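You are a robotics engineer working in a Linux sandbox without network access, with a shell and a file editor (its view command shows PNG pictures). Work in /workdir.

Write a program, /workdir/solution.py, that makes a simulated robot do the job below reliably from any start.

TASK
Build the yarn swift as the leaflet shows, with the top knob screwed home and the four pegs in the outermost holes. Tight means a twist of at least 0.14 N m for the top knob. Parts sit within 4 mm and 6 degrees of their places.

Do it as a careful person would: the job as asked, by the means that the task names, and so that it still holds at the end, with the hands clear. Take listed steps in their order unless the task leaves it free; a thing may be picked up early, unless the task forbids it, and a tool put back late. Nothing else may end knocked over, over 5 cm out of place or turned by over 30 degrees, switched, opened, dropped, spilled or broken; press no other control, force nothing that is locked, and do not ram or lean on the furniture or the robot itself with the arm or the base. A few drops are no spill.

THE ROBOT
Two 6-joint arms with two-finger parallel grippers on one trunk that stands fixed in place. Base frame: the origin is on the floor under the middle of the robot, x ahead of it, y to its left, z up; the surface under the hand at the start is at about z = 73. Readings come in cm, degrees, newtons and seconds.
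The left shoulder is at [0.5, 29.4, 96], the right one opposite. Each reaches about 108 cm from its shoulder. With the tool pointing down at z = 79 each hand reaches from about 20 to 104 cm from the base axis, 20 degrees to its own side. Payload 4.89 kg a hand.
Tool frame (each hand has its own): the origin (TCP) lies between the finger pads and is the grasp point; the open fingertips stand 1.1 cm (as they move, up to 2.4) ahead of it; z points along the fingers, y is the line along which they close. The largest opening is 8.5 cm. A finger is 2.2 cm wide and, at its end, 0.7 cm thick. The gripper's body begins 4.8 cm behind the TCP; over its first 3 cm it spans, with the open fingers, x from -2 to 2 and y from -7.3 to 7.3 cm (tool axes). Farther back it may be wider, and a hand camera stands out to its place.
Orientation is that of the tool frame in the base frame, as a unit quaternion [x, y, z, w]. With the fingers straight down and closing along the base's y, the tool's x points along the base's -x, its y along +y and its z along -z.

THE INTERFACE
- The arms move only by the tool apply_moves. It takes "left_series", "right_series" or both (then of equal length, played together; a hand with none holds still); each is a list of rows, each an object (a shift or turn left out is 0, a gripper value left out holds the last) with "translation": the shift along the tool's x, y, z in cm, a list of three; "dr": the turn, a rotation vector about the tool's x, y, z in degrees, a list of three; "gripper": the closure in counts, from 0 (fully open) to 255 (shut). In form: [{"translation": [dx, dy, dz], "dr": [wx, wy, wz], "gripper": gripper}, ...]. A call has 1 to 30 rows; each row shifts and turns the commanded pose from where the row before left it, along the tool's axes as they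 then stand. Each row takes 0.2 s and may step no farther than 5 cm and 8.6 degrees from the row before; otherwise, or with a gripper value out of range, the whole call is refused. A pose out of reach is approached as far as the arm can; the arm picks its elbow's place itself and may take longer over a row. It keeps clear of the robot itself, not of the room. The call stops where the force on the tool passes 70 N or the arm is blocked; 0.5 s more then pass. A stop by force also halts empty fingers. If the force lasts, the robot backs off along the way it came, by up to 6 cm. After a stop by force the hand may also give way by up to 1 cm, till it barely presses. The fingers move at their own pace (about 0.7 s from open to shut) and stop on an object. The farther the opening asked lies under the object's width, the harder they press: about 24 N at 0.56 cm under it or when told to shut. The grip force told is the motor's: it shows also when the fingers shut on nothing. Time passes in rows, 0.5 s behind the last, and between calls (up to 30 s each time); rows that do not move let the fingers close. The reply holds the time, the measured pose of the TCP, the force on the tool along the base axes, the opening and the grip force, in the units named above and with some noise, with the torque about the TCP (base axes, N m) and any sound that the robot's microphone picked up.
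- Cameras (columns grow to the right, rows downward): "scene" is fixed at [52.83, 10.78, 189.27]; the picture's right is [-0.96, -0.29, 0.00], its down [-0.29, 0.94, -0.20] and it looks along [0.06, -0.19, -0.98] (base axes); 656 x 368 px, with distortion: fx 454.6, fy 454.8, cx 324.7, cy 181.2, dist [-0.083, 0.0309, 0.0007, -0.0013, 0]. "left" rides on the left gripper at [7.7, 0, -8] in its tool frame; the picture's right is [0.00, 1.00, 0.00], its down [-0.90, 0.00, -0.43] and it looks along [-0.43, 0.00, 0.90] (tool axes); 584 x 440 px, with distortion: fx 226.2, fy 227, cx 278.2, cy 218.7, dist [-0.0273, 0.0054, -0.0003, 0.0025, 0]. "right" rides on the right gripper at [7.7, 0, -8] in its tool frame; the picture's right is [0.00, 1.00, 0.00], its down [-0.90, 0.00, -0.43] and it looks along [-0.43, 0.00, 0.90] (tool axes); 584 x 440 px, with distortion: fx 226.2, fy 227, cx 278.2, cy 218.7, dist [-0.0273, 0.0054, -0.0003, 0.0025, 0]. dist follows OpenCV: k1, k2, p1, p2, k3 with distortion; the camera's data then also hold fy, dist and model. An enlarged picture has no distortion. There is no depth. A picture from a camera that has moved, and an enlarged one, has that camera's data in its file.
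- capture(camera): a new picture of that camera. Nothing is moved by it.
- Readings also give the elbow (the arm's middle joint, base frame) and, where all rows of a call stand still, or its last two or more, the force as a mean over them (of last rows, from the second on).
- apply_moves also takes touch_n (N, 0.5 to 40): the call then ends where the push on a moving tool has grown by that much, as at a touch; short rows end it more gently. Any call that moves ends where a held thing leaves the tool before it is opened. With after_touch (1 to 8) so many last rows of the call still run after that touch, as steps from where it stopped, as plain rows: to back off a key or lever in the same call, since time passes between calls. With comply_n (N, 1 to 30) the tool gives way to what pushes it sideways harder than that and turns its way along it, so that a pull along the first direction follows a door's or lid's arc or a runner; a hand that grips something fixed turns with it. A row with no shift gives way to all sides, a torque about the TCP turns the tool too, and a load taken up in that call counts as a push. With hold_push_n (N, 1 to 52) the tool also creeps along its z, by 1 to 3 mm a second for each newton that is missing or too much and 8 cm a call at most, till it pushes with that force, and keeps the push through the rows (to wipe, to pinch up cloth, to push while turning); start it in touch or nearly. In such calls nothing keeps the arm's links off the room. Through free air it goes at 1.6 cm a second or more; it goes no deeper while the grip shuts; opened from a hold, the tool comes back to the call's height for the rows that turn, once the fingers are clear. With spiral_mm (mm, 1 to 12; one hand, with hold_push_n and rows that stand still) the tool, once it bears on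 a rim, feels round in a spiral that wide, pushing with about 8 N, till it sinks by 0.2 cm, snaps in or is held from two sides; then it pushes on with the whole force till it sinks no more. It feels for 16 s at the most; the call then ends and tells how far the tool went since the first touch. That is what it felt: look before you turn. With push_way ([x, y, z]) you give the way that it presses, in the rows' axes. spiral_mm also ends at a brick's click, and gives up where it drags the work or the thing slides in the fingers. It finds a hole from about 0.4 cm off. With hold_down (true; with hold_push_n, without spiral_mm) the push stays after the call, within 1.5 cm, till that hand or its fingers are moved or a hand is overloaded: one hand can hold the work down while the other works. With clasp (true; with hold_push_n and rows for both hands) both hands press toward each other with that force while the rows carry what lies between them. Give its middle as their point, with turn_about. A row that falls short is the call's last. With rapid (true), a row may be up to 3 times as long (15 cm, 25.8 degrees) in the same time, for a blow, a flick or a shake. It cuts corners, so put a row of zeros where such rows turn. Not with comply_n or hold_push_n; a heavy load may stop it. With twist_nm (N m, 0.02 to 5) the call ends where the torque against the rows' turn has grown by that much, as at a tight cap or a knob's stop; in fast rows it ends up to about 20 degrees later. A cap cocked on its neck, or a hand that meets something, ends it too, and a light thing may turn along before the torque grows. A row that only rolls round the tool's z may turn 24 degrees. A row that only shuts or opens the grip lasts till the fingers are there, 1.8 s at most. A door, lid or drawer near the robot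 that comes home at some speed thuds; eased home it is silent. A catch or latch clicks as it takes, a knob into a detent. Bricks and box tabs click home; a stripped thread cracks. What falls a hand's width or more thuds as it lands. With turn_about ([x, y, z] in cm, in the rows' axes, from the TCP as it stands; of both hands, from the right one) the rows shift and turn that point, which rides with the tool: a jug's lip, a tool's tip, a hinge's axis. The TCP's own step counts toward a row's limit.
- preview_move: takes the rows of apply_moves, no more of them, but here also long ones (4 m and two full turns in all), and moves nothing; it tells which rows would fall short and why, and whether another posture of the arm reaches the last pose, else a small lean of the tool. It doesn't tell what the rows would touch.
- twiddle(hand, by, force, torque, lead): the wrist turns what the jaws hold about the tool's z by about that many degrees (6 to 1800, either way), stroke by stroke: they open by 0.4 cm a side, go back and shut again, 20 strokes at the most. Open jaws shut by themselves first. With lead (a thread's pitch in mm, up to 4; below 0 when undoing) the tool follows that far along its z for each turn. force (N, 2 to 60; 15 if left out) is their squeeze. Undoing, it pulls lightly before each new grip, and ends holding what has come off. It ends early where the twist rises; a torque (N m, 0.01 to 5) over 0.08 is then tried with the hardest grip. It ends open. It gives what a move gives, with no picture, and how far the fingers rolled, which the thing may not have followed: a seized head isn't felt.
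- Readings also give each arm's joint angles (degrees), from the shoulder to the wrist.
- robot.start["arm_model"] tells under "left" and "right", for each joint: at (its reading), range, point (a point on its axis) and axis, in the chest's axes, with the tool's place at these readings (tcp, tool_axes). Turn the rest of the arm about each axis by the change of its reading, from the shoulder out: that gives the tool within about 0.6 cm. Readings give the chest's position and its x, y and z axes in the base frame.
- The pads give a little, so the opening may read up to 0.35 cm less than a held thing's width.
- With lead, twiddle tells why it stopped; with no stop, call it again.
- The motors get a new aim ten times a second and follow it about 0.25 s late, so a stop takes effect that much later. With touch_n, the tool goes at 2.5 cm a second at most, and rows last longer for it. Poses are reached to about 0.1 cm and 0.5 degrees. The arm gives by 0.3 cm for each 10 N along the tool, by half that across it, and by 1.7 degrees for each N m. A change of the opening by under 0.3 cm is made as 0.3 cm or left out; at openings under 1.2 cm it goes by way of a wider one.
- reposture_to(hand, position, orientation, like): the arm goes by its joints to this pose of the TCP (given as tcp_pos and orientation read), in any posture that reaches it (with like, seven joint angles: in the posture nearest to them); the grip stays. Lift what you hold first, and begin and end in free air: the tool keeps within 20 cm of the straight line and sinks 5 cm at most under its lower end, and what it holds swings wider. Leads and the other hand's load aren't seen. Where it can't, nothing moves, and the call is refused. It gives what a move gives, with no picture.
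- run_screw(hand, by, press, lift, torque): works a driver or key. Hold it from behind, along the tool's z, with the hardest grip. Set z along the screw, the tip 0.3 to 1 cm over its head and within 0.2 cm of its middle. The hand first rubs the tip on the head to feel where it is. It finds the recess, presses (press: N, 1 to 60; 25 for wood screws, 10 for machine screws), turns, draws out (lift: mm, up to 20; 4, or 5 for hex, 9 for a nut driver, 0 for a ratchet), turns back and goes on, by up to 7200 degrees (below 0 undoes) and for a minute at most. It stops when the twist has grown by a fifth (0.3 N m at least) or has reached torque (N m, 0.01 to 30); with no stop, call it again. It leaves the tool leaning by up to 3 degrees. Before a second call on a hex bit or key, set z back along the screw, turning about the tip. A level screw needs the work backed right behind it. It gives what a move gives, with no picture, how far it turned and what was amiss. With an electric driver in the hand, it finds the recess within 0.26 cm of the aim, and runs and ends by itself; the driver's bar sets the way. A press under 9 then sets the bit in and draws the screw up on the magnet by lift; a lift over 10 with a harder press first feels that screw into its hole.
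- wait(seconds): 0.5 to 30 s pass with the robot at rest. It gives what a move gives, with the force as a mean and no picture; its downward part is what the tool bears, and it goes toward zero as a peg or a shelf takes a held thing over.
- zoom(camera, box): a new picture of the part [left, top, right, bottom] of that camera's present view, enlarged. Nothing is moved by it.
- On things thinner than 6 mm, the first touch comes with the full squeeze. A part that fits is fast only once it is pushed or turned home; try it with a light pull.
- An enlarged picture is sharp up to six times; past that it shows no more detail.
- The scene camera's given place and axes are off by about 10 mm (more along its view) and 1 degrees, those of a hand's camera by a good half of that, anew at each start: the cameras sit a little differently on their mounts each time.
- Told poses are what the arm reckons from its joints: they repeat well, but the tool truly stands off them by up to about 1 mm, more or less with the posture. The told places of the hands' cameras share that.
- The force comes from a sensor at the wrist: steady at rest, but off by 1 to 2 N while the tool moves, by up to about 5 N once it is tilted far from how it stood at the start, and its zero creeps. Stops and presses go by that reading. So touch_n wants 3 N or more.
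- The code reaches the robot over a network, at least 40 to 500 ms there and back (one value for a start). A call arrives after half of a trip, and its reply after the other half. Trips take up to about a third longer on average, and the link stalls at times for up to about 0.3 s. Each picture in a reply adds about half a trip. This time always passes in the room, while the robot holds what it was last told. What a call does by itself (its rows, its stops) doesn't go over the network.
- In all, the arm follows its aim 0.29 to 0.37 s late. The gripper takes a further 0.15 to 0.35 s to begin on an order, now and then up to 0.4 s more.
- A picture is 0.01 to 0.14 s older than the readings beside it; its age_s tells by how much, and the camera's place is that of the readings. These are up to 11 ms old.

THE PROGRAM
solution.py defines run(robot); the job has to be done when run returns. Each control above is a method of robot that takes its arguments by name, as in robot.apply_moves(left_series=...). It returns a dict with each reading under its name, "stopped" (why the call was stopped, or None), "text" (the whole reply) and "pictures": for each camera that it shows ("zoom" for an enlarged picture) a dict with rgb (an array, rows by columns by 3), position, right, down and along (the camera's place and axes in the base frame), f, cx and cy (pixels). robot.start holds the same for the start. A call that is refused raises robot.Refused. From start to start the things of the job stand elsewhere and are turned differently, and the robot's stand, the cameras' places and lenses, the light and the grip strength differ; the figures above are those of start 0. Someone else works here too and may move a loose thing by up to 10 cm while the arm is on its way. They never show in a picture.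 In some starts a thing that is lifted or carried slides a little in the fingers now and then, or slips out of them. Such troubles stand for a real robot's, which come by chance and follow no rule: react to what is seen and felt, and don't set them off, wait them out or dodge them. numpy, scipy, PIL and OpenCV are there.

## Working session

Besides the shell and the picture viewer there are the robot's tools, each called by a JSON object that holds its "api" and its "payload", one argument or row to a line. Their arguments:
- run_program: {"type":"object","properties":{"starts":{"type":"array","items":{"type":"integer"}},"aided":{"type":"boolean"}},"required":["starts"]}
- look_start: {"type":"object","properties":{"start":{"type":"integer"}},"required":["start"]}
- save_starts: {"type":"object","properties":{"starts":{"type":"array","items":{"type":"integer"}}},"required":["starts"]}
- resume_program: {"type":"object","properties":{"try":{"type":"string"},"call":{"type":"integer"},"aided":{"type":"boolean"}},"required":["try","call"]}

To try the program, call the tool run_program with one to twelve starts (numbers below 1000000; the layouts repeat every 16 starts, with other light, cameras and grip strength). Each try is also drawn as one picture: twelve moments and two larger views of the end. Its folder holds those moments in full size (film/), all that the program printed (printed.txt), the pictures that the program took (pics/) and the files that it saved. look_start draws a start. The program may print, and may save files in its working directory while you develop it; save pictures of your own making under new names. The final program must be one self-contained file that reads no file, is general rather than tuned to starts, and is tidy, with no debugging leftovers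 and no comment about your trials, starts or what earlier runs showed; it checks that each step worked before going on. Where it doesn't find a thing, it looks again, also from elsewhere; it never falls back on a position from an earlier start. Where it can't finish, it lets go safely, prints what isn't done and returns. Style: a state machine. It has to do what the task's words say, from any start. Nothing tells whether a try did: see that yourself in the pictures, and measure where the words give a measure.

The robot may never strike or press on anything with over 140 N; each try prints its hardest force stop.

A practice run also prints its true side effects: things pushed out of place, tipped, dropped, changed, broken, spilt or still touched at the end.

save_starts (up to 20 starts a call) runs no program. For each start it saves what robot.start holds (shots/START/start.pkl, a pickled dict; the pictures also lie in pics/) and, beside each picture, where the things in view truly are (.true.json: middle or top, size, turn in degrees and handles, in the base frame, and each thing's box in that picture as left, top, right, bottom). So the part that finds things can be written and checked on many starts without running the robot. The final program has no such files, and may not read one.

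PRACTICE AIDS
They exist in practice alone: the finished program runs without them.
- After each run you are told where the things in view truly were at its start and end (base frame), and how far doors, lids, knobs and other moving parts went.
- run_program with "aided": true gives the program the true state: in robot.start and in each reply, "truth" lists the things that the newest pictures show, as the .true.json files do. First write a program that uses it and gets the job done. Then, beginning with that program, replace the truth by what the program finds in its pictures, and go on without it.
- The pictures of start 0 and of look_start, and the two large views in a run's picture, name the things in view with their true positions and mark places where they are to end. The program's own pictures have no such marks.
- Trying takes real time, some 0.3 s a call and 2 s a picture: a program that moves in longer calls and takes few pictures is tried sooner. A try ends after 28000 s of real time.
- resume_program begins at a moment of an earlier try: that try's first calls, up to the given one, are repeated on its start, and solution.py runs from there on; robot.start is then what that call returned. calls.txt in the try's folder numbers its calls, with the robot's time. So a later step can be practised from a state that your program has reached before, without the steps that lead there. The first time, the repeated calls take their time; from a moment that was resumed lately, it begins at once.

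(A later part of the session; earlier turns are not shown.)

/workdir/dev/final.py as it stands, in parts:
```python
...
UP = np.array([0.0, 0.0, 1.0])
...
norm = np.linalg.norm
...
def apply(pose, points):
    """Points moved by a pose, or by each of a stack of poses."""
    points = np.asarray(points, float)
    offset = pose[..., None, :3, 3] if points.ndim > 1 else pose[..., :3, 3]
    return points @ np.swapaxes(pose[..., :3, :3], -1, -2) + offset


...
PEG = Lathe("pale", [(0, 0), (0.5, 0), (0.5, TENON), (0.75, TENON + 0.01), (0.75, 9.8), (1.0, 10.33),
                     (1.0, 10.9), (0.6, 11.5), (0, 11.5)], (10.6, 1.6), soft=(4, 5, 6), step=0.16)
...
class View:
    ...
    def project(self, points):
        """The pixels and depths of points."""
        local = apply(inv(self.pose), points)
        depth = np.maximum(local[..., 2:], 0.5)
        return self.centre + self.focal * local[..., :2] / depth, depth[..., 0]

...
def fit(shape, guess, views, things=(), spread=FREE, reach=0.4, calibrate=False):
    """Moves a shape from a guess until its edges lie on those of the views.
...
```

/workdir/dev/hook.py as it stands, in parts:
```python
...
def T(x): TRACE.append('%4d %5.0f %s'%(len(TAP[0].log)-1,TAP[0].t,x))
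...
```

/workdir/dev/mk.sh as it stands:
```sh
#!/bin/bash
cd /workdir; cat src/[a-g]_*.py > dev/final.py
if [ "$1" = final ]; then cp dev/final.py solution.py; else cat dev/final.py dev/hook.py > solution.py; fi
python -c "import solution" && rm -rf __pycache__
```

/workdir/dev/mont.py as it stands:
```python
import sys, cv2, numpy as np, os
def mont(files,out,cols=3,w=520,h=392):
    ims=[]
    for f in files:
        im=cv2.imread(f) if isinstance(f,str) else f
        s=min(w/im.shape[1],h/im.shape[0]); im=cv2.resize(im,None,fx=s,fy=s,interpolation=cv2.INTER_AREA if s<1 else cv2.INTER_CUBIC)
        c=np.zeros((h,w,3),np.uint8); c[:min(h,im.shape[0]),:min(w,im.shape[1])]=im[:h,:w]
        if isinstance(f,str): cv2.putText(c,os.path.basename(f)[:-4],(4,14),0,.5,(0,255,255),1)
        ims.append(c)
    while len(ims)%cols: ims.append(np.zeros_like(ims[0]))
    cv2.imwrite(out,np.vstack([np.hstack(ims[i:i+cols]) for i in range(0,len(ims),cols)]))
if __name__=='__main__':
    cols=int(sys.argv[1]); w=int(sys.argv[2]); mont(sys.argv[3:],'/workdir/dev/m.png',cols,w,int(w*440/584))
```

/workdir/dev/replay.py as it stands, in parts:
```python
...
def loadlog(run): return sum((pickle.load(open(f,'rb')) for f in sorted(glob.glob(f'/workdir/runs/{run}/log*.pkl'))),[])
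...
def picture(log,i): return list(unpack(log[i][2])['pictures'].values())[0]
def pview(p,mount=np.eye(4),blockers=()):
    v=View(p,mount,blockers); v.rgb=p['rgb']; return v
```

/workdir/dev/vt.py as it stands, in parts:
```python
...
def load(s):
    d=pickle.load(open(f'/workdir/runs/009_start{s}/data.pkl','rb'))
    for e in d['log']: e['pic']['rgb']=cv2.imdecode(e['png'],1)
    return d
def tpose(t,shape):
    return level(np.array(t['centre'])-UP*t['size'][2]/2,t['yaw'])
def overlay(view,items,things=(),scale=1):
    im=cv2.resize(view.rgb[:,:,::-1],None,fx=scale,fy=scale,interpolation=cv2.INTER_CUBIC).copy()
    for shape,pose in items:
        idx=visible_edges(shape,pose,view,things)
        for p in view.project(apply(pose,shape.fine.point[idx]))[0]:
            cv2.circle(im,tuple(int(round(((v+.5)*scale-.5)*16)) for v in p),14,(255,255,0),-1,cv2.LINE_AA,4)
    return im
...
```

View /workdir/dev/m.png

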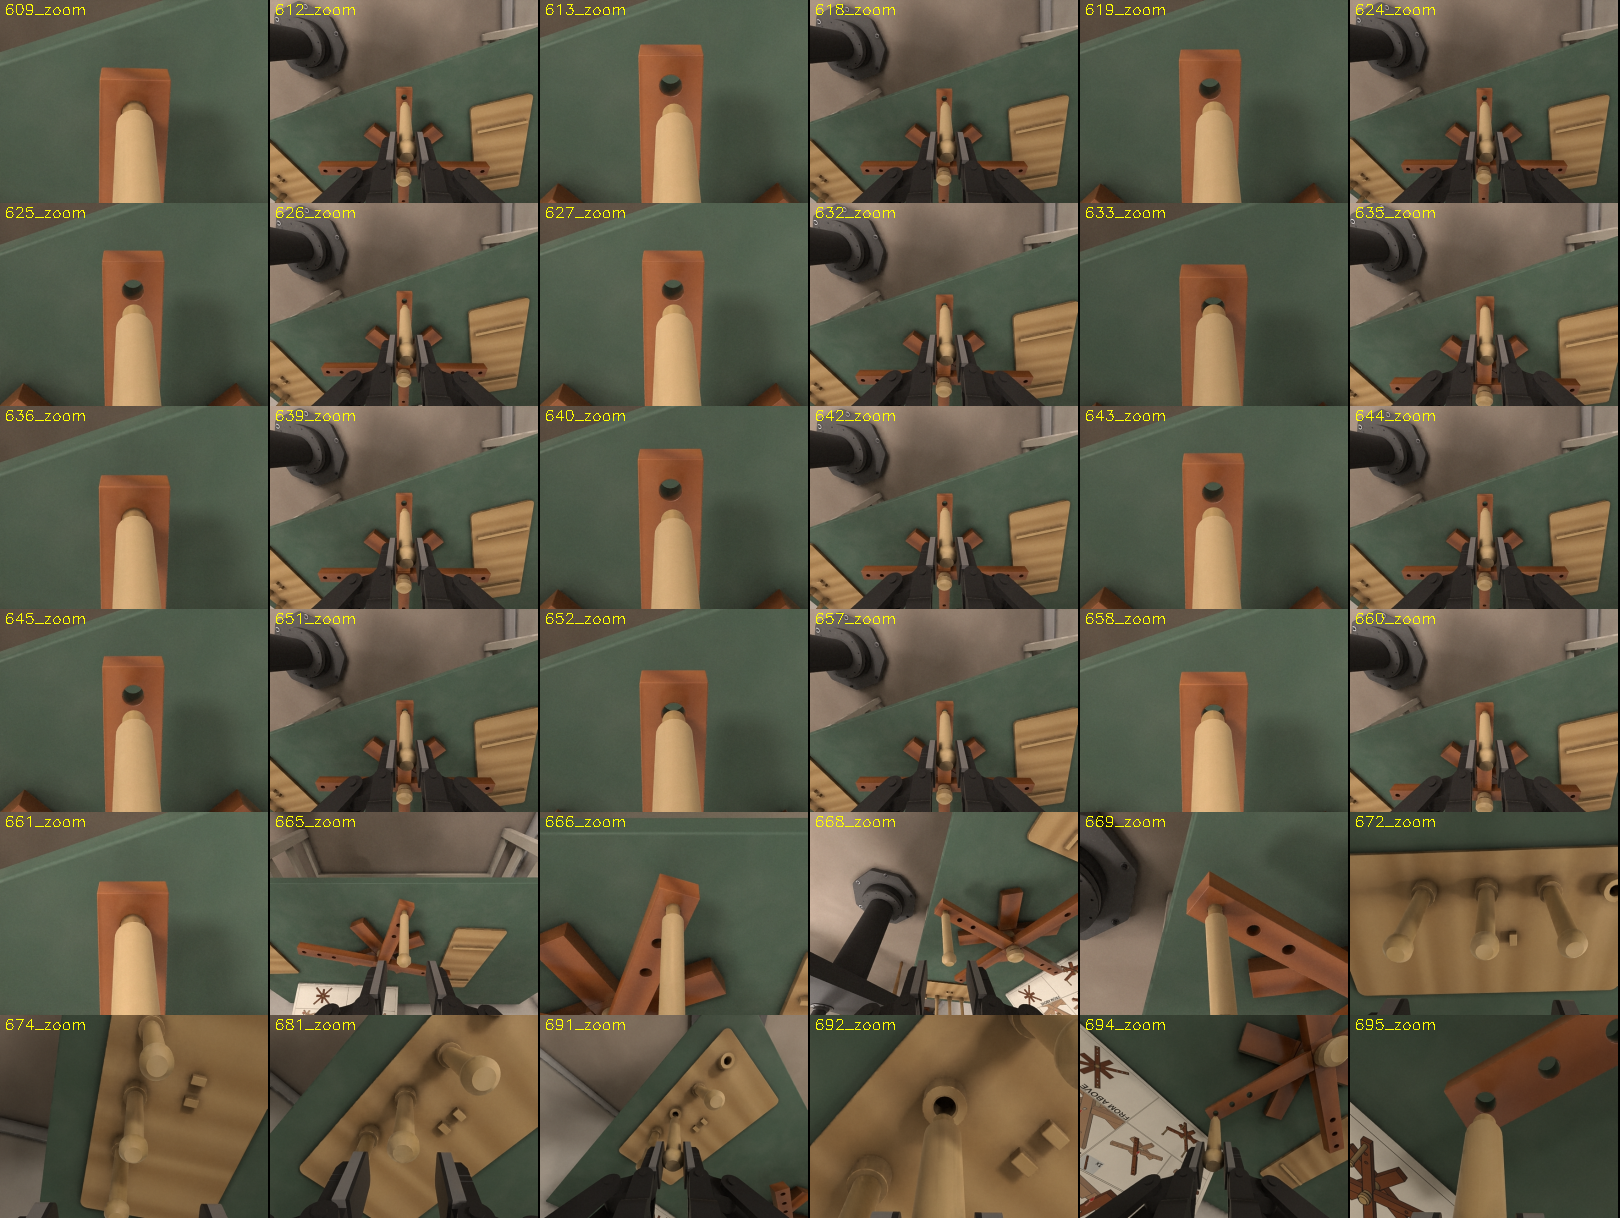

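```bash
cd /workdir && cat >> dev/hook.py <<'E'
_say=print
def print(*a):
    T('> '+str(a[0]))
    if not str(a[0]).startswith(('The ','Both')) or 'built' in a[0]: _say(*a)
E
dev/mk.sh; echo "PAT=3" >> solution.py
```

```text
(no output)
```

{"api": "run_program", "payload": {
  "starts": [0,4,13,8],
  "aided": true
}}

```text
start 0: the program ran to its end; ended at 1371 s after 724 calls; force stops 0; side effects: none; picture: runs/015_start0/film.png
truly, at the start (base frame, cm): swift foot middle [74.1, -0.8, 76.8], turned -100.0 degrees; cross foot middle [45.8, -23.4, 74.9], turned -43.0 degrees; spacer middle [43.7, -30.2, 74.9], turned 37.0 degrees; brass washer middle [40.7, -25.9, 74.9], turned -133.0 degrees; swift arm middle [94.2, 11.3, 75.5], turned -48.0 degrees; swift arm middle [99.2, 15.7, 75.5], turned -48.0 degrees; yarn peg middle [29.3, -22.8, 79.7], turned -133.0 degrees; yarn peg middle [33.7, -26.9, 79.7], turned -133.0 degrees; yarn peg middle [38.1, -31.0, 79.7], turned -133.0 degrees; yarn peg middle [42.5, -35.1, 79.7], turned -133.0 degrees; top knob middle [51.2, -40.5, 75.2], turned 48.0 degrees; parts board middle [41.8, -27.6, 74.3], turned -133.0 degrees
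truly, at the end (base frame, cm): swift foot middle [71.9, 1.3, 76.8], turned -110.0 degrees; cross foot middle [71.9, 1.3, 74.1], turned -21.0 degrees; spacer middle [71.9, 1.4, 76.3], turned 32.0 degrees; brass washer middle [71.9, 1.4, 77.6], turned -105.0 degrees; swift arm middle [71.9, 1.3, 78.7], turned -68.0 degrees; swift arm middle [71.9, 1.3, 78.7], turned 22.0 degrees; yarn peg middle [65.0, 18.6, 84.8], turned -141.0 degrees; yarn peg middle [33.7, -26.8, 79.7], turned -133.0 degrees; yarn peg middle [38.1, -30.9, 79.7], turned -133.0 degrees; yarn peg middle [79.2, -16.5, 85.0], turned -144.0 degrees; top knob middle [71.9, 1.3, 81.1], turned 49.0 degrees
Setback in place: the peg in the lower arm did not go home.
Setback in place: the peg in the lower arm did not go home.
Setback in place: the peg in the lower arm did not go home.
Not done: peg in the lower arm, peg in the lower arm, peg in the upper arm, peg in the upper arm.
t 1371 calls 725 cpu 70

start 4: the program ran to its end; ended at 1224 s after 613 calls; force stops 0; side effects: none; picture: runs/015_start4/film.png
truly, at the start (base frame, cm): swift foot middle [61.9, -4.8, 76.8], turned 47.0 degrees; cross foot middle [48.3, -14.6, 74.9], turned -45.0 degrees; spacer middle [36.3, -11.1, 74.9], turned -135.0 degrees; brass washer middle [43.1, -17.0, 74.9], turned -135.0 degrees; swift arm middle [94.5, 24.2, 75.5], turned -38.0 degrees; swift arm middle [98.6, 29.4, 75.5], turned -38.0 degrees; yarn peg middle [31.8, -13.4, 79.7], turned -135.0 degrees; yarn peg middle [36.1, -17.7, 79.7], turned -135.0 degrees; yarn peg middle [40.3, -21.9, 79.7], turned -135.0 degrees; yarn peg middle [44.5, -26.2, 79.7], turned -135.0 degrees; top knob middle [50.5, -34.6, 75.2], turned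 170.0 degrees; leaflet middle [86.4, -24.3, 86.3], turned -139.0 degrees; parts board middle [44.2, -18.7, 74.3], turned -135.0 degrees
truly, at the end (base frame, cm): swift foot middle [57.6, -4.3, 76.8], turned 36.0 degrees; cross foot middle [57.6, -4.3, 74.1], turned -55.0 degrees; spacer middle [57.5, -4.3, 76.3], turned -131.0 degrees; brass washer middle [57.5, -4.3, 77.6], turned -131.0 degrees; swift arm middle [57.5, -4.3, 78.7], turned -99.0 degrees; swift arm middle [57.5, -4.3, 78.7], turned 170.0 degrees; yarn peg middle [58.3, 3.3, 74.9], turned -6.0 degrees; yarn peg middle [34.8, -19.0, 79.7], turned -132.0 degrees; yarn peg middle [39.3, -23.0, 79.7], turned -132.0 degrees; yarn peg middle [43.8, -27.0, 79.7], turned -131.0 degrees; top knob middle [57.6, -4.3, 81.1], turned 165.0 degrees
Setback in place: the peg in the lower arm did not go home.
Setback in place: the lower arm is not where it was.
Setback in search: the foot was not found.
Setback in set_aside: the peg in the lower arm can't be put down as it is held.
Setback in set_aside: the peg in the lower arm can't be put down as it is held.
Not done: foot, peg in the lower arm, peg in the lower arm, peg in the upper arm, peg in the upper arm.
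t 1224 calls 614 cpu 129

start 13: the program ran to its end; ended at 1608 s after 755 calls; force stops 0; side effects: none; picture: runs/015_start13/film.png
truly, at the start (base frame, cm): swift foot middle [49.0, 50.9, 76.8], turned -141.0 degrees; cross foot middle [45.5, 15.1, 74.9], turned -5.0 degrees; spacer middle [28.1, 10.5, 74.6], turned 83.0 degrees; brass washer middle [43.1, 10.0, 74.9], turned -95.0 degrees; swift arm middle [52.4, 74.5, 75.5], turned 5.0 degrees; swift arm middle [51.9, 81.1, 75.5], turned 5.0 degrees; yarn peg middle [32.1, 5.4, 79.7], turned -95.0 degrees; yarn peg middle [38.1, 4.9, 79.7], turned -95.0 degrees; yarn peg middle [44.1, 4.3, 79.7], turned -95.0 degrees; yarn peg middle [50.1, 3.8, 79.7], turned -95.0 degrees; top knob middle [60.8, -1.3, 74.9], turned 171.0 degrees; parts board middle [45.0, 9.3, 74.3], turned -95.0 degrees; parts board middle [52.2, 77.8, 73.8], turned -85.0 degrees; leaflet middle [79.7, 33.4, 86.3], turned -101.0 degrees
truly, at the end (base frame, cm): swift foot middle [44.8, 51.1, 76.8], turned -141.0 degrees; cross foot middle [44.8, 51.1, 74.1], turned -53.0 degrees; spacer middle [44.8, 51.1, 76.3], turned 61.0 degrees; brass washer middle [44.8, 51.1, 77.6], turned -106.0 degrees; swift arm middle [44.8, 51.1, 78.7], turned 82.0 degrees; swift arm middle [44.8, 51.1, 78.7], turned -8.0 degrees; yarn peg middle [32.0, 5.3, 79.7], turned -95.0 degrees; yarn peg middle [38.0, 4.8, 79.7], turned -95.0 degrees; yarn peg middle [44.0, 4.3, 79.7], turned -95.0 degrees; yarn peg middle [49.9, 3.8, 79.7], turned -95.0 degrees; top knob middle [44.8, 51.1, 81.1], turned 109.0 degrees; parts board middle [52.2, 77.8, 73.8], turned -85.0 degrees
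Setback in tighten: the foot is not where it was.
Setback in search: the foot was not found.
Setback in search: the foot was not found.
Setback in search: the foot was not found.
Not done: foot, knob, peg in the lower arm, peg in the lower arm, peg in the upper arm, peg in the upper arm.
t 1608 calls 756 cpu 198

start 8: the program ran to its end; ended at 1488 s after 742 calls; force stops 0; side effects: swift peg3 on the floor; picture: runs/015_start8/film.png
truly, at the start (base frame, cm): swift foot middle [75.3, -1.8, 76.8], turned -152.0 degrees; cross foot middle [48.3, -21.7, 74.9], turned -45.0 degrees; spacer middle [33.6, -28.7, 74.6], turned 139.0 degrees; brass washer middle [43.1, -24.0, 74.9], turned -135.0 degrees; swift arm middle [96.1, 15.8, 75.5], turned -30.0 degrees; swift arm middle [99.4, 21.5, 75.5], turned -30.0 degrees; yarn peg middle [31.8, -20.5, 79.7], turned -135.0 degrees; yarn peg middle [36.1, -24.7, 79.7], turned -135.0 degrees; yarn peg middle [40.3, -29.0, 79.7], turned -135.0 degrees; yarn peg middle [44.5, -33.2, 79.7], turned -135.0 degrees; top knob middle [54.9, -41.1, 74.8], turned 29.0 degrees; parts board middle [44.2, -25.8, 74.3], turned -135.0 degrees; leaflet middle [81.7, -29.8, 86.3], turned -140.0 degrees; parts board middle [97.8, 18.7, 73.8], turned -120.0 degrees
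truly, at the end (base frame, cm): swift foot middle [69.4, 4.3, 76.8], turned -141.0 degrees; cross foot middle [69.3, 4.3, 74.1], turned -52.0 degrees; spacer middle [69.4, 4.3, 76.3], turned 135.0 degrees; swift arm middle [69.4, 4.2, 78.7], turned -97.0 degrees; swift arm middle [69.4, 4.2, 78.7], turned -7.0 degrees; yarn peg middle [71.7, 23.0, 84.8], turned -141.0 degrees; yarn peg middle [36.1, -24.8, 79.7], turned -135.0 degrees; yarn peg middle [40.4, -29.0, 79.7], turned -135.0 degrees; yarn peg middle [74.1, 32.1, 0.9], turned 83.0 degrees; top knob middle [69.4, 4.3, 81.1], turned 1.0 degrees
Setback in place: the spacer did not go home.
Setback in place: the peg in the lower arm did not go home.
Setback in place: the lower arm is not where it was.
Setback in search: the foot was not found.
Setback in set_aside: the peg in the lower arm can't be put down as it is held.
Setback in set_aside: the peg in the lower arm can't be put down as it is held.
Not done: foot, peg in the lower arm, peg in the lower arm, peg in the upper arm, peg in the upper arm.
t 1488 calls 743 cpu 119
```

```bash
cd /workdir; ls runs/015_start0; sed 's/  */ /g; s/-0\.00/0/g' runs/015_start0/trace.txt | cut -c1-140 | head -150
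```

```text
calls.txt
film
film.png
log00.pkl
log01.pkl
log02.pkl
pics
printed.txt
snaps.pkl
solution.py
trace.txt
 22 44 calib left [-0.33 -0.61 -0.39] [0.22 -0.44 -0.19]
 35 79 calib right [0.37 0.71 0.89] [0.12 0.03 -0.42]
 43 98 ident rough swift foot q0.53 at [45.81 -23.44 77.67] y137 l2.2 E[-28.29 -22.64 0.87] tl0 dy56.9; left 10
 47 107 ident rough brass washer q0.70 at [40.79 -25.92 74.94] y1 l1.1 E[0.09 -0.02 0.04] tl0; left 9
 51 114 ident rough yarn peg q0.53 at [29.42 -22.88 79.84] y-29 l2.1 E[0.12 -0.08 0.14] tl0; left 8
 55 121 ident rough yarn peg q0.64 at [42.54 -35.08 79.93] y8 l0.4 E[0.04 0.02 0.23] tl0; left 7
 59 128 ident rough yarn peg q0.60 at [38.12 -30.99 79.92] y-11 l0.3 E[0.02 0.01 0.22] tl0; left 6
 63 135 ident rough yarn peg q0.67 at [33.72 -26.88 79.84] y-1 l0.2 E[0.02 0.02 0.14] tl0; left 5
 67 143 ident rough spacer q0.69 at [43.75 -30.16 74.89] y-0 l2.6 E[0.05 0.04 -0.01] tl0; left 4
 71 150 ident rough top knob q0.75 at [51.31 -40.53 75.37] y-1 l1.3 E[0.11 -0.03 0.17] tl0; left 3
 80 173 ident rough swift foot q0.78 at [74.07 -0.82 76.85] y80 l0.2 E[-0.03 -0.02 0.05] tl0 dy-0.1; left 2
 84 182 ident rough swift arm q0.63 at [94.27 11.31 75.50] y132 l0.7 E[0.07 0.01 0.00] tl0 dy-0.2; left 1
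 88 190 ident rough swift arm q0.66 at [99.13 15.71 75.65] y132 l0.5 E[-0.07 0.01 0.15] tl180 dy-0.2; left 0
 88 190 SURVEY foot -> CHOOSE
 97 214 refit foot q0.68 at [74.11 -0.78 76.84] y80 l0.0 E[0.01 0.02 0.04] tl0 dy-0.0
 100 224 apply r z79.33 F[0.2, 0.2, 0.3] w5.64 
 105 230 refit foot q0.68 at [74.08 -0.78 76.89] y80 l0.0 E[-0.02 0.02 0.09] tl0 dy-0.0
 110 238 apply r z75.89 F[-0.1, 0.1, 0.4] w5.64 
 115 246 took foot right ang [-99.66 -0.41 0.05] w4.00
 117 249 apply r z76.28 F[0.0, -0.7, -1.5] w4.00 
 118 251 apply r z75.90 F[-0.4, -0.7, 2.0] w4.00 
 124 262 refit foot q0.72 at [72.08 1.28 76.91] y70 l0.0 E[-0.02 0.08 0.11] tl0 dy-0.3
 124 262 > The foot stands ready.
 124 262 SITE foot -> CHOOSE
 129 279 refit cross q0.73 at [45.81 -23.44 74.87] y137 l0.5 E[0.01 -0.04 -0.03] tl0 dy0.1
 132 291 apply l z80.18 F[-0.2, 1.2, 0.4] w5.64 
 137 297 refit cross q0.69 at [45.82 -23.41 74.90] y137 l0.4 E[0.02 -0.01 0.00] tl0 dy0.2
 142 306 apply l z76.62 F[0.3, 1.0, 0.1] w5.64 
 147 314 took cross left ang [137.18 -0.23 0.28] w4.00
 150 316 hold cross q0.84 at [45.80 -23.32 78.98] y137 l0.3 E[0.00 0.08 0.08] tl0 dy0.1 in [6.57 0.04 2.78]
 150 316 PICK cross foot -> PLACE
 153 321 hold cross q0.78 at [72.04 1.27 84.75] y160 l0.2 E[-0.06 0.07 0.05] tl0 dy-0.3 in [6.61 0.06 2.76]
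 153 321 refit foot q0.89 at [72.08 1.28 76.88] y70 l0.0 E[-0.02 0.08 0.08] tl0 dy-0.3
 155 321 hold cross q0.77 at [72.06 1.26 84.74] y160 l0.2 E[-0.04 0.06 0.04] tl0 dy-0.3 in [6.59 0.06 2.76]
 155 321 refit foot q0.89 at [72.08 1.28 76.88] y70 l0.0 E[-0.02 0.08 0.08] tl0 dy-0.3
 158 324 hold cross q0.81 at [72.08 1.24 82.49] y160 l0.2 E[-0.02 0.04 0.09] tl0 dy-0.3 in [6.58 0.01 2.75]
 158 324 refit foot q0.90 at [72.06 1.27 76.90] y70 l0.0 E[-0.04 0.07 0.10] tl0 dy-0.3
 159 332 apply l z75.84 F[-1.1, 0.8, 0.9] w4.00 
 161 336 PLACE cross foot -> CHECK
 167 342 refit foot q0.74 at [72.09 1.27 76.85] y70 l0.1 E[-0.01 -0.03 0.05] tl0 dy-0.3
 167 342 offset cross [0.00 0.01 -0.01] l0.2 y0.1 at [72.08 1.27 74.14] y160 l0.2 E[-0.02 0.07 0.04] tl0 dy-0.3
 167 342 > The cross foot is on.
 167 342 CHECK cross foot -> CHOOSE
 171 357 refit spacer q0.74 at [43.74 -30.16 74.95] y14 l0.2 E[0.04 0.04 0.05] tl0
 174 372 apply l z80.06 F[-0.6, 1.0, 0.8] w5.04 
 179 378 refit spacer q0.77 at [43.74 -30.17 74.94] y17 l0.1 E[0.04 0.03 0.04] tl0
 184 386 apply l z76.62 F[-0.7, 1.5, 0.8] w5.04 
 189 394 took spacer left ang [75.38 -19.90 -0.34] w3.25
 192 396 hold spacer q0.78 at [43.84 -30.26 78.98] y75 l0.6 E[0.04 -0.06 0.08] tl0 in [0.38 0.03 2.72]
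 192 396 PICK spacer -> PLACE
 195 402 hold spacer q0.76 at [72.10 1.24 84.65] y70 l0.5 E[0 -0.06 0.05] tl1 in [0.38 0.02 2.75]
 195 402 refit foot q0.80 at [72.16 1.33 76.93] y70 l0.0 E[0.06 0.03 0.13] tl0 dy-0.3
 200 407 hold spacer q0.75 at [72.15 1.35 84.83] y70 l0.2 E[0.05 -0.05 0.03] tl1 in [0.35 0.03 2.75]
 200 407 refit foot q0.80 at [72.16 1.38 76.98] y70 l0.0 E[0.06 0.08 0.18] tl0 dy-0.3
 202 407 hold spacer q0.76 at [72.16 1.37 84.84] y70 l0.4 E[0.06 -0.03 0.04] tl1 in [0.38 0.04 2.72]
 202 407 refit foot q0.82 at [72.16 1.38 76.96] y70 l0.0 E[0.06 0.08 0.16] tl0 dy-0.3
 205 410 hold spacer q0.78 at [72.16 1.36 82.56] y70 l0.0 E[0.06 -0.04 0.06] tl1 in [0.38 0.07 2.73]
 205 410 refit foot q0.86 at [72.17 1.37 76.95] y70 l0.0 E[0.07 0.07 0.15] tl0 dy-0.3
 206 414 apply l z82.13 F[-1.2, 1.2, 0.2] w3.25 stopped in row 9 (left hand): the force 
 207 418 apply l z77.94 F[-1.4, 1.9, 1.9] w3.25 
 209 422 PLACE spacer -> CHECK
 215 428 refit foot q0.76 at [72.17 1.38 76.82] y70 l0.1 E[0.07 -0.02 0.02] tl0 dy-0.2
 215 428 offset spacer [0.02 -0.02 0] l0.8 y-0.0 at [72.19 1.40 76.32] y67 l0.9 E[-0.01 0 0.02] tl0
 215 428 > The spacer is on.
 215 428 CHECK spacer -> CHOOSE
 219 444 refit washer q0.74 at [40.75 -25.91 74.96] y-2 l1.7 E[0.05 -0.01 0.06] tl0
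 222 460 apply l z80.50 F[-0.8, 0.9, 0.4] w4.89 
 227 466 refit washer q0.72 at [40.74 -25.94 74.93] y-3 l1.5 E[0.04 -0.04 0.03] tl0
 232 475 apply l z76.93 F[-0.7, 0.2, 0.4] w4.89 
 237 482 took washer left ang [14.96 -11.28 0.44] w3.04
 240 485 hold washer q0.80 at [40.72 -25.88 78.83] y15 l0.8 E[0.02 -0.08 0.03] tl0 in [0.07 0.03 2.23]
 240 485 PICK washer -> PLACE
 243 491 hold washer q0.74 at [72.05 1.26 83.65] y40 l1.2 E[-0.05 -0.14 -0.05] tl0 in [-0.05 0.03 2.37]
 243 491 refit foot q0.79 at [72.17 1.36 76.86] y70 l0.1 E[0.07 -0.04 0.06] tl0 dy-0.3
 249 497 hold washer q0.73 at [72.18 1.40 83.89] y40 l0.3 E[-0.02 -0.10 -0.11] tl1 in [-0.01 0.07 2.37]
 249 497 refit foot q0.78 at [72.18 1.38 76.85] y70 l0.1 E[0.08 -0.02 0.05] tl0 dy-0.3
 251 497 hold washer q0.74 at [72.16 1.39 83.88] y40 l0.4 E[-0.04 -0.11 -0.12] tl1 in [-0.03 0.06 2.39]
 251 497 refit foot q0.78 at [72.18 1.38 76.85] y70 l0.1 E[0.08 -0.02 0.05] tl0 dy-0.3
 257 505 hold washer q0.75 at [72.22 1.42 81.57] y39 l0.4 E[0.02 -0.08 -0.03] tl1 in [-0.01 0.02 2.37]
 257 505 refit foot q0.80 at [72.17 1.39 76.85] y70 l0.0 E[0.07 -0.01 0.05] tl0 dy-0.3
 263 511 hold washer q0.75 at [72.14 1.27 81.64] y39 l0.3 E[-0.06 -0.13 -0.06] tl1 in [-0.07 0.03 2.36]
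 263 511 refit foot q0.79 at [72.14 1.37 76.86] y70 l0.0 E[0.04 -0.03 0.06] tl0 dy-0.3
 269 518 hold washer q0.74 at [72.10 1.37 81.49] y39 l0.4 E[-0.10 -0.13 -0.11] tl1 in [-0.02 0.02 2.38]
 269 518 refit foot q0.79 at [72.14 1.39 76.85] y70 l0.0 E[0.04 -0.01 0.05] tl0 dy-0.3
 270 521 apply l z81.70 F[-1.1, 0.2, -0.1] w3.04 stopped in row 10 (left hand): the force
 271 523 apply l z79.76 F[-0.1, 0.1, 2.8] w3.04 
 273 527 PLACE washer -> CHECK
 279 534 refit foot q0.75 at [72.20 1.49 76.80] y70 l0.0 E[0.00 -0.01 0.00] tl0 dy-0.3
 279 534 offset washer [0.03 -0.02 -0.04] l2.7 y-0.0 at [72.24 1.50 77.56] y33 l2.7 E[0.04 0.00 -0.04] tl0
 279 534 > The washer is on.
 279 534 CHECK washer -> CHOOSE
 283 541 refit lower q0.66 at [94.23 11.34 75.49] y132 l0.2 E[0.03 0.04 -0.01] tl0 dy-0.2
 286 554 apply l z80.67 F[-0.6, 1.3, -0.5] w4.55 
 291 559 refit lower q0.66 at [94.25 11.34 75.49] y132 l0.3 E[0.05 0.04 -0.01] tl0 dy-0.2
 294 565 apply l z77.26 F[-0.1, 1.0, 0.2] w4.55 
 299 573 took lower left ang [-48.27 9.95 -0.32] w2.99
 302 575 hold lower q0.77 at [94.24 11.33 79.49] y132 l0.2 E[0.04 -0.07 -0.01] tl0 dy-0.2 in [4.07 0.01 3.40]
 302 575 PICK lower arm -> PLACE
 305 579 hold lower q0.74 at [72.24 1.45 84.56] y115 l0.9 E[0.04 -0.05 0.06] tl0 dy-0.3 in [4.10 -0.03 3.36]
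 305 579 refit foot q0.89 at [72.22 1.50 76.90] y70 l0.0 E[0.02 0 0.10] tl0 dy-0.3
 308 581 hold lower q0.74 at [72.21 1.43 84.60] y115 l0.2 E[0.01 -0.07 0.10] tl1 dy-0.3 in [4.13 0.00 3.35]
 308 581 refit foot q0.87 at [72.20 1.47 76.92] y70 l0.0 E[0.00 -0.03 0.12] tl0 dy-0.3
 310 581 hold lower q0.74 at [72.20 1.44 84.59] y115 l0.2 E[0.00 -0.06 0.09] tl1 dy-0.3 in [4.11 0.00 3.36]
 310 581 refit foot q0.87 at [72.20 1.47 76.92] y70 l0.0 E[0.00 -0.03 0.12] tl0 dy-0.3
 316 589 hold lower q0.75 at [72.21 1.47 82.26] y115 l0.2 E[0.01 -0.03 0.06] tl1 dy-0.3 in [4.10 0 3.37]
 316 589 refit foot q0.87 at [72.19 1.46 76.92] y70 l0.0 E[-0.01 -0.04 0.12] tl0 dy-0.3
 317 594 apply l z80.52 F[-1.0, 0.9, 0.4] w2.99 stopped in row 13 (left hand): the force
 319 598 PLACE lower arm -> CHECK
 325 605 refit foot q0.76 at [72.15 1.46 76.88] y70 l0.1 E[-0.05 -0.04 0.08] tl0 dy-0.3
 325 605 offset lower [-0.04 -0.08 -0.03] l0.9 y-0.0 at [72.23 1.46 78.75] y115 l1.0 E[0.03 -0.04 0.05] tl0 dy-0.3
 325 605 > The lower arm is on.
 325 605 CHECK lower arm -> CHOOSE
 329 613 refit upper q0.73 at [99.19 15.74 75.56] y132 l1.5 E[-0.01 0.04 0.06] tl180 dy-0.2
 333 627 apply l z80.94 F[0.1, 0.6, 1.2] w4.45 
 335 629 refit upper q0.74 at [99.20 15.73 75.56] y132 l1.5 E[0.00 0.03 0.06] tl180 dy-0.2
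 338 634 apply l z77.40 F[-0.5, 0.8, 0.4] w4.45 
 343 642 took upper left ang [-48.23 20.44 1.46] w2.99
 346 644 hold upper q0.84 at [99.21 15.75 79.47] y132 l1.6 E[0.01 -0.05 -0.03] tl180 dy-0.3 in [3.54 0.01 4.25]
 346 644 PICK upper arm -> PLACE
 350 655 hold upper q0.77 at [72.30 1.48 84.72] y-155 l0.3 E[0 -0.02 0.12] tl179 dy0.1 in [3.60 0.00 4.15]
 350 655 refit lower q0.74 at [72.23 1.54 78.72] y115 l0.8 E[0.03 0.04 0.02] tl0 dy-0.2
 356 662 hold upper q0.78 at [72.11 1.53 84.60] y-155 l0.4 E[0.01 0.03 0.10] tl178 dy-0.4 in [3.59 0.02 4.11]
 356 662 refit lower q0.74 at [72.23 1.53 78.74] y115 l0.6 E[0.03 0.03 0.04] tl0 dy-0.2
 362 668 hold upper q0.78 at [72.14 1.55 84.54] y-155 l0.1 E[-0.06 -0.05 0.14] tl179 dy-0.4 in [3.59 0 4.09]
 362 668 refit lower q0.74 at [72.23 1.50 78.75] y115 l0.4 E[0.03 0.00 0.05] tl0 dy-0.2
 365 671 hold upper q0.76 at [72.26 1.50 84.57] y-155 l0.1 E[-0.04 0.00 0.17] tl179 dy-0.4 in [3.62 0.03 4.09]
 365 671 refit lower q0.74 at [72.24 1.53 78.75] y115 l0.3 E[0.04 0.03 0.05] tl0 dy-0.2
 367 671 hold upper q0.77 at [72.26 1.50 84.58] y-155 l0.1 E[-0.04 0.00 0.18] tl179 dy-0.4 in [3.62 0.03 4.09]
 367 671 refit lower q0.75 at [72.24 1.53 78.75] y115 l0.2 E[0.04 0.03 0.05] tl0 dy-0.2
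 372 677 hold upper q0.83 at [72.23 1.53 82.20] y-155 l0.2 E[0.03 0.03 0.10] tl179 dy-0.4 in [3.60 -0.01 4.12]
 372 677 refit lower q0.77 at [72.25 1.52 78.82] y115 l0.2 E[0.05 0.02 0.12] tl0 dy-0.2
 373 680 apply l z81.34 F[1.3, 0.3, -2.2] w2.99 stopped in row 12 (left hand): the force
 374 682 apply l z80.50 F[0.1, 1.0, 1.9] w2.99 
 376 686 PLACE upper arm -> CHECK
 382 694 refit lower q0.76 at [72.28 1.50 78.71] y115 l0.3 E[0.08 0 0.01] tl0 dy-0.5
 382 694 offset upper [-0.02 -0.06 0.02] l0.8 y0.1 at [72.27 1.57 78.73] y-155 l0.7 E[0.07 0.07 0.03] tl0 dy89.6
 382 694 > The upper arm is on.
 382 694 CHECK upper arm -> CHOOSE
 387 707 refit knob q0.76 at [51.25 -40.36 75.31] y-19 l0.2 E[0.05 0.04 0.11] tl0
 390 718 apply r z80.73 F[-0.1, 0.1, 0.3] w5.15 
 392 720 refit knob q0.71 at [51.26 -40.37 75.34] y-18 l0.3 E[0.06 0.03 0.14] tl0
 397 728 apply r z77.20 F[0.7, 0.1, 0.7] w5.15 
 402 736 took knob right ang [-179.89 -0.23 -0.11] w3.59
 405 739 hold knob q0.82 at [51.18 -40.35 79.35] y-180 l0.1 E[-0.02 0.05 0.15] tl0 in [0.13 0.01 3.31]
 405 739 PICK knob -> PLACE
 408 745 hold knob q0.79 at [72.31 1.37 85.16] y175 l0.1 E[0.01 -0.03 0.16] tl0 in [0.14 -0.01 3.25]
 408 745 refit foot q0.80 at [72.19 1.49 76.90] y70 l0.0 E[-0.01 -0.01 0.10] tl0 dy-0.3
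 414 752 hold knob q0.80 at [72.24 1.58 85.13] y175 l0.1 E[0.04 -0.02 0.13] tl0 in [0.14 0.02 3.29]
 414 752 refit foot q0.81 at [72.18 1.50 76.89] y70 l0.0 E[-0.02 0.00 0.09] tl0 dy-0.4
 420 758 hold knob q0.79 at [72.20 1.57 85.11] y175 l0.2 E[0 -0.03 0.11] tl0 in [0.13 0 3.31]
```

```bash
cd /workdir && cat > dev/tr.sh <<'E'
#!/bin/bash
# tr.sh run from to [grep]
awk -v a=$2 -v b=$3 '$1>=a && $1<=b' /workdir/runs/$1/trace.txt | grep -E "${4:-.}" | sed -E 's/  */ /g; s/-?0\.00/0/g; s/ at \[[^]]*\]//; s/stopped in row ([0-9]+).*/STOP\1/; s/^ ?([0-9]+) [0-9]+ /\1 /; s/([ [-])0\./\1./g' | cut -c1-130
E
chmod +x dev/tr.sh; dev/tr.sh 015_start0 421 620
```

```text
426 hold knob q0.78 y175 l0.4 E[.02 0 .09] tl0 in [.12 .04 3.28]
426 refit foot q0.81 y70 l0.0 E[-.01 .04 .11] tl0 dy-.3
432 hold knob q0.78 y175 l0.4 E[.03 .07 .15] tl0 in [.11 .02 3.27]
432 refit foot q0.81 y70 l0.0 E[.01 .03 .10] tl0 dy-.3
438 hold knob q0.80 y175 l0.2 E[.03 0 .10] tl0 in [.13 .01 3.26]
438 refit foot q0.82 y70 l0.0 E[-.01 0 .10] tl0 dy-.3
444 hold knob q0.80 y175 l0.4 E[.02 0 .13] tl0 in [.14 .03 3.27]
444 refit foot q0.82 y70 l0.0 E[-.01 .03 .10] tl0 dy-.3
450 hold knob q0.79 y175 l0.1 E[-.01 .02 .13] tl0 in [.13 .04 3.29]
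450 refit foot q0.83 y70 l0.0 E[.01 .01 .08] tl0 dy-.3
451 apply r z83.66 F[.3, -.2, .7] w3.59 STOP6
452 twidd r z83.62 F[.4, .0, .2] w5.28 
453 PLACE knob -> CHECK
459 refit foot q0.76 y69 l0.0 E[-.03 -.02 .08] tl0 dy0.1
459 offset knob [-.03 -.01 .51] l0.2 y-.0 y-180 l0.2 E[0 -.02 .04] tl0
459 > The knob is on.
459 CHECK knob -> CHOOSE
471 apply l z79.13 F[.8, 1.0, -.2] w5.64 
476 refit cross q0.78 y160 l1.1 E[-.03 -.04 .07] tl0 dy-.3
481 apply l z75.62 F[.6, 1.7, .3] w5.64 
486 took cross left ang [159.64 -40.22 1.02] w4.00
489 apply r z86.97 F[.8, -.1, .5] w5.28 
494 refit knob q0.77 y178 l0.1 E[.01 -.01 .03] tl0
499 apply r z83.47 F[.0, .3, .1] w5.28 
501 took knob right ang [-149.87 -.28 -.16] w3.51
502 twidd r z83.38 F[.5, .3, .1] w5.25 
503 twidd r z83.29 F[1.0, .3, .0] w5.25 
504 twidd r z83.26 F[.0, -.3, .1] w5.28 the twist at the wrist rose to the torqu
515 refit foot q0.74 y71 l0.0 E[0 -.01 .04] tl0 dy-.1
515 offset knob [-.01 -.02 .10] l0.4 y-.0 y-152 l0.5 E[0 0 .09] tl0
515 > The knob is tight.
515 TIGHTEN knob -> CHOOSE
520 refit peg in q0.74 y-24 l0.1 E[.09 -.04 .15] tl0
523 apply l z89.02 F[.0, .3, .2] w3.64 
528 refit peg in q0.74 y-24 l0.1 E[.09 -.03 .18] tl0
533 apply l z85.51 F[1.4, .8, .3] w3.64 
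538 took peg in left ang [120.25 .16 -.04] w1.95
541 hold peg in q0.74 y120 l0.7 E[0 -.02 .10] tl1 in [-.06 -.08 11.41]
541 PICK peg in the lower arm -> PLACE
544 hold peg in q0.80 y116 l0.6 E[.04 .03 .15] tl0 in [-.01 -.08 11.30]
544 refit lower q0.71 y115 l0.3 E[-.01 .01 .04] tl0 dy-.5
547 hold peg in q0.82 y116 l0.1 E[-.02 .11 .23] tl1 in [.04 -.08 11.31]
547 refit lower q0.74 y115 l0.6 E[-.02 .02 .13] tl0 dy-.5
549 hold peg in q0.82 y116 l0.1 E[-.02 .10 .23] tl1 in [.04 -.08 11.31]
549 refit lower q0.76 y115 l0.6 E[-.02 .02 .11] tl0 dy-.5
555 hold peg in q0.83 y116 l0.6 E[.05 .08 .19] tl0 in [.04 -.07 11.32]
555 refit lower q0.73 y114 l1.0 E[-.03 .05 .40] tl0 dy-.5
561 hold peg in q0.82 y115 l0.1 E[.04 .04 .19] tl1 in [-.01 -.08 11.30]
561 refit lower q0.71 y115 l1.0 E[-.01 .02 .41] tl0 dy-.5
567 hold peg in q0.83 y115 l0.1 E[-.05 .05 .19] tl1 in [.02 -.09 11.30]
567 refit lower q0.72 y115 l1.1 E[-.02 .04 .44] tl0 dy-.5
568 apply l z89.73 F[.3, .5, 1.9] w1.95 
570 refit lower q0.72 y115 l3.7 E[-.08 -.04 .56] tl3 dy-.5
570 hold peg in q0.83 y115 l0.1 E[-.04 .08 .17] tl1 in [.02 -.13 11.31]
572 PLACE peg in the lower arm -> CHECK
578 refit lower q0.75 y115 l0.1 E[.01 -.03 -.01] tl0 dy-.4
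578 offset peg in [.08 0 .29] l3.5 y-.1 y100 l3.4 E[.05 .08 -.83] tl3
578 > The peg in the lower arm is on.
578 CHECK peg in the lower arm -> CHOOSE
583 refit peg in q0.72 y23 l0.2 E[-.01 .04 .25] tl0
586 apply r z89.14 F[.0, -.6, .3] w3.64 
591 refit peg in q0.71 y24 l0.2 E[-.01 .03 .26] tl0
596 apply r z85.62 F[.6, -.1, .3] w3.64 
601 took peg in right ang [165.41 -.21 -.14] w1.95
604 hold peg in q0.65 y165 l0.5 E[.05 .05 .19] tl0 in [-.02 -.04 11.34]
604 PICK peg in the lower arm -> PLACE
607 hold peg in q0.79 y160 l0.3 E[.02 .04 .27] tl1 in [.03 -.03 11.29]
607 refit lower q0.71 y115 l0.2 E[.01 .03 .10] tl0 dy-.2
613 hold peg in q0.80 y160 l0.3 E[.01 .04 .26] tl1 in [.05 -.05 11.28]
613 refit lower q0.71 y115 l0.3 E[0 .01 .12] tl0 dy-.2
619 hold peg in q0.80 y160 l0.3 E[-.06 .05 .23] tl1 in [.02 -.01 11.26]
619 refit lower q0.71 y115 l0.3 E[.02 .02 .11] tl0 dy-.2
```

```bash
cd /workdir && dev/tr.sh 015_start0 621 730 "apply|>|refit" | awk 'NR%1==0' | cut -c1-80; echo; dev/tr.sh 015_start4 0 730 "> S|! " ; dev/tr.sh 015_start8 0 750 "> S|! "; dev/tr.sh 015_start13 0 750 "> S|! " | head -5
```

```text
625 refit lower q0.70 y115 l0.3 E[.03 0 .12] tl0 dy-.2
628 refit lower q0.70 y115 l0.3 E[.01 .02 .10] tl0 dy-.2
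632 refit lower q0.68 y115 l0.3 E[.02 .01 .12] tl0 dy-.2
635 refit lower q0.70 y115 l0.3 E[.01 .01 .10] tl0 dy-.2
636 apply r z89.87 F[.4, .3, 1.8] w1.95 STOP10
638 refit lower q0.72 y115 l3.2 E[.04 0 .18] tl3 dy-.2
639 > Setback in place: the peg in the lower arm did not go home.
639 RECOVER peg in the lower arm -> CHOOSE
642 refit lower q0.65 y114 l8.0 E[.19 -.02 -.82] tl175 dy89.7
649 refit lower q0.70 y114 l0.4 E[.01 -.02 .12] tl0 dy-.1
655 refit lower q0.73 y114 l0.5 E[.02 -.01 .12] tl0 dy-.1
658 refit lower q0.71 y114 l0.4 E[.01 -.02 .12] tl0 dy-.1
660 refit lower q0.71 y114 l0.4 E[.01 -.03 .12] tl0 dy-.1
666 refit lower q0.70 y114 l0.5 E[.03 -.01 .14] tl0 dy-.1
672 refit lower q0.70 y114 l0.5 E[0 -.01 .14] tl0 dy-.1
673 apply r z89.89 F[1.3, -.3, .9] w1.95 STOP10
675 refit lower q0.72 y114 l3.6 E[-.02 .01 .36] tl3 dy-.1
676 > Setback in place: the peg in the lower arm did not go home.
676 RECOVER peg in the lower arm -> CHOOSE
679 refit lower q0.65 y112 l7.9 E[.24 -.07 -.76] tl175 dy89.3
686 refit lower q0.69 y112 l0.5 E[.02 .05 .10] tl0 dy0.3
692 refit lower q0.72 y112 l0.6 E[-.03 .04 .20] tl0 dy0.4
698 refit lower q0.72 y112 l0.5 E[-.04 .03 .19] tl0 dy0.4
704 refit lower q0.71 y112 l0.5 E[-.03 .05 .19] tl0 dy0.4
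710 refit lower q0.73 y112 l0.4 E[-.05 .04 .19] tl0 dy0.4
716 refit lower q0.72 y112 l0.5 E[-.03 .05 .20] tl0 dy0.4
717 apply r z89.85 F[1.1, -.6, 1.6] w1.95 STOP9
719 refit lower q0.72 y112 l3.1 E[0 .01 .13] tl3 dy0.4
720 > Setback in place: the peg in the lower arm did not go home.
721 apply r z89.72 F[.9, .2, 1.3] w1.92 STOP10
724 > Not done: peg in the lower arm, peg in the lower arm, peg in the upper arm
724 FINISH peg in the lower arm -> DONE
724 > t 1371 calls 725 cpu 70

541 ! place: the peg in the lower arm did not go home
541 > Setback in place: the peg in the lower arm did not go home.
544 ! refit: the lower arm is not where it was
544 ! place: the lower arm is not where it was
544 > Setback in place: the lower arm is not where it was.
609 ! search: the foot was not found
609 > Setback in search: the foot was not found.
609 RECOVER foot -> SET_ASIDE
609 ! set_aside: the peg in the lower arm can't be put down as it is held
609 > Setback in set_aside: the peg in the lower arm can't be put down as it is held.
609 RECOVER foot -> SET_ASIDE
609 ! set_aside: the peg in the lower arm can't be put down as it is held
609 > Setback in set_aside: the peg in the lower arm can't be put down as it is held.
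609 ! set_aside: the peg in the lower arm can't be put down as it is held
212 ! place: the spacer did not go home
212 > Setback in place: the spacer did not go home.
439 PICK knob -> SET_ASIDE
674 ! place: the peg in the lower arm did not go home
674 > Setback in place: the peg in the lower arm did not go home.
677 ! refit: the lower arm is not where it was
677 ! place: the lower arm is not where it was
677 > Setback in place: the lower arm is not where it was.
737 ! search: the foot was not found
737 > Setback in search: the foot was not found.
737 RECOVER foot -> SET_ASIDE
737 ! set_aside: the peg in the lower arm can't be put down as it is held
737 > Setback in set_aside: the peg in the lower arm can't be put down as it is held.
737 RECOVER foot -> SET_ASIDE
737 ! set_aside: the peg in the lower arm can't be put down as it is held
737 > Setback in set_aside: the peg in the lower arm can't be put down as it is held.
737 ! set_aside: the peg in the lower arm can't be put down as it is held
462 ! refit: the foot is not where it was
462 ! offset: the foot is not where it was
462 ! tighten: the foot is not where it was
462 > Setback in tighten: the foot is not where it was.
547 ! search: the foot was not found
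```

```bash
cd /workdir && dev/tr.sh 015_start13 420 463 | cut -c1-90; echo; dev/tr.sh 015_start8 203 225| cut -c1-90;echo; dev/tr.sh 015_start8 395 475 "took|refit kn|hold|>|offset" | head -12| cut -c1-100; ls runs/015_start13/pics/4{3,4,5,6}*.png 2>/dev/null | tail -8 | xargs python dev/mont.py 4 400
```

```text
421 hold knob q0.80 y139 l0.0 E[-.01 .02 .09] tl0 in [-.07 .03 3.35]
421 refit foot q0.76 y49 l0.0 E[.05 -.02 .04] tl0 dy-.2
423 hold knob q0.80 y139 l0.0 E[-.01 .02 .09] tl0 in [-.07 .03 3.35]
423 refit foot q0.76 y49 l0.0 E[.05 -.02 .03] tl0 dy-.2
426 hold knob q0.80 y139 l0.0 E[.10 .03 .13] tl0 in [-.12 .02 3.32]
426 refit foot q0.81 y49 l0.0 E[.06 -.07 .06] tl0 dy-.2
427 apply l z83.69 F[-.3, .2, -1.2] w3.57 STOP6
428 twidd l z83.72 F[-.5, .2, .4] w5.19 
429 PLACE knob -> CHECK
435 refit foot q0.80 y49 l0.0 E[-.05 -.04 .01] tl0 dy-.2
435 offset knob [-.01 -.02 .55] l0.2 y0.0 y141 l0.3 E[-.02 -.02 .02] tl0
435 > The knob is on.
435 CHECK knob -> CHOOSE
442 apply l z86.94 F[-.2, -.2, .3] w5.19 
447 refit knob q0.87 y137 l0.1 E[-.04 0 .04] tl0
450 apply l z83.48 F[.1, .3, .4] w5.19 
452 took knob left ang [-149.73 .31 .27] w3.57
453 twidd l z83.36 F[.1, .2, .4] w5.19 
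454 twidd l z83.08 F[-.1, -.1, .5] w5.28 
455 twidd l z83.06 F[-.6, .7, -.2] w5.19 the twist at the wrist rose to the torqu
462 ! refit: the foot is not where it was
462 ! offset: the foot is not where it was
462 ! tighten: the foot is not where it was
462 > Setback in tighten: the foot is not where it was.
462 RECOVER knob -> CHOOSE

203 hold spacer q0.80 y38 l0.1 E[-.09 -.17 .03] tl1 in [.37 .04 2.67]
203 refit foot q0.83 y38 l0.0 E[.10 -.06 .13] tl0 dy-.2
209 hold spacer q0.83 y38 l0.2 E[0 -.17 .07] tl1 in [.40 .04 2.70]
209 refit foot q0.85 y38 l0.0 E[.09 -.07 .10] tl0 dy-.2
210 apply l z82.16 F[-.8, -1.0, 1.5] w3.36 STOP9
211 apply l z82.12 F[-1.8, -.5, 1.9] w3.36 STOP3
212 ! place: the spacer did not go home
212 > Setback in place: the spacer did not go home.
212 RECOVER spacer -> CHOOSE
215 hold spacer q0.80 y38 l1.8 E[-.09 -.22 .04] tl3 in [.34 .04 2.68]
215 refit foot q0.81 y38 l0.0 E[.02 -.16 .11] tl0 dy-.2
221 hold spacer q0.81 y38 l0.2 E[-.05 -.16 .02] tl1 in [.31 .02 2.68]
221 refit foot q0.80 y38 l0.0 E[-.01 -.15 .11] tl0 dy-.3
223 hold spacer q0.82 y38 l0.2 E[-.05 -.16 .02] tl1 in [.32 .02 2.68]
223 refit foot q0.80 y38 l0.0 E[0 -.15 .10] tl0 dy-.2

400 hold upper q0.86 y173 l0.5 E[-.09 -.11 .12] tl180 dy-.3 in [-4.11 0 3.26]
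406 hold upper q0.86 y173 l0.4 E[-.04 -.05 .05] tl179 dy-.3 in [-4.10 .02 3.28]
409 PLACE upper arm -> CHECK
415 offset upper [-.02 .03 -.02] l1.2 y0.0 y173 l0.3 E[.03 -.14 .01] tl0 dy89.7
415 > The upper arm is on.
415 CHECK upper arm -> CHOOSE
420 refit knob q0.76 y-29 l75.2 E[-.01 -.05 .04] tl76
426 refit knob q0.73 y-4 l75.4 E[.02 -.06 -.04] tl76
436 took knob right ang [-43.52 -15.12 14.44] w3.55
439 hold knob q0.80 y-0 l75.7 E[-.07 -.03 -.04] tl76 in [-1.67 .01 2.32]
439 PICK knob -> SET_ASIDE
443 SET_ASIDE knob -> CHOOSE
```

```bash
cd /workdir && cat > dev/t14.py <<'E'
exec(open('/workdir/dev/replay.py').read())
log=loadlog('015_start0'); S={k:pickle.loads(v) for k,v in pickle.load(open('/workdir/runs/015_start0/snaps.pkl','rb')).items()}
st=S[578]; mounts={'left':st['hands'][0][0],'right':st['hands'][1][0]}
ims=[]
for i in (518,520,528,575,578,583):
    while log[i][0]!='zoom': i-=1
    v=pview(picture(log,i),mounts[log[i][1]['camera']]); ts=[t for t in log[i][2]['truth'] if t['name']=='yarn peg']
    t=min(ts,key=lambda t:norm(v.project(np.array(t['centre']))[0]-v.centre*0-v.size/2))
    P=tpose(t,PEG); P[2,3]+=.05
    P=fit(PEG,P,[v],spread=(1,1,.001,3,3,1)).pose
    im=overlay(v,[(PEG,P)],scale=4); c=(v.project(apply(P,10.4*UP))[0]*4).astype(int); w=int(4*1.9*v.focal/v.project(apply(P,10.4*UP))[1])
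    im=cv2.copyMakeBorder(im,w,w,w,w,0)
    if (c>0).all() and (c<4*v.size).all(): ims.append(im[c[1]:c[1]+2*w,c[0]:c[0]+2*w])
mont(ims,'/workdir/dev/m.png',3,440,440)
E
python dev/t14.py
```

```text
(no output)
```

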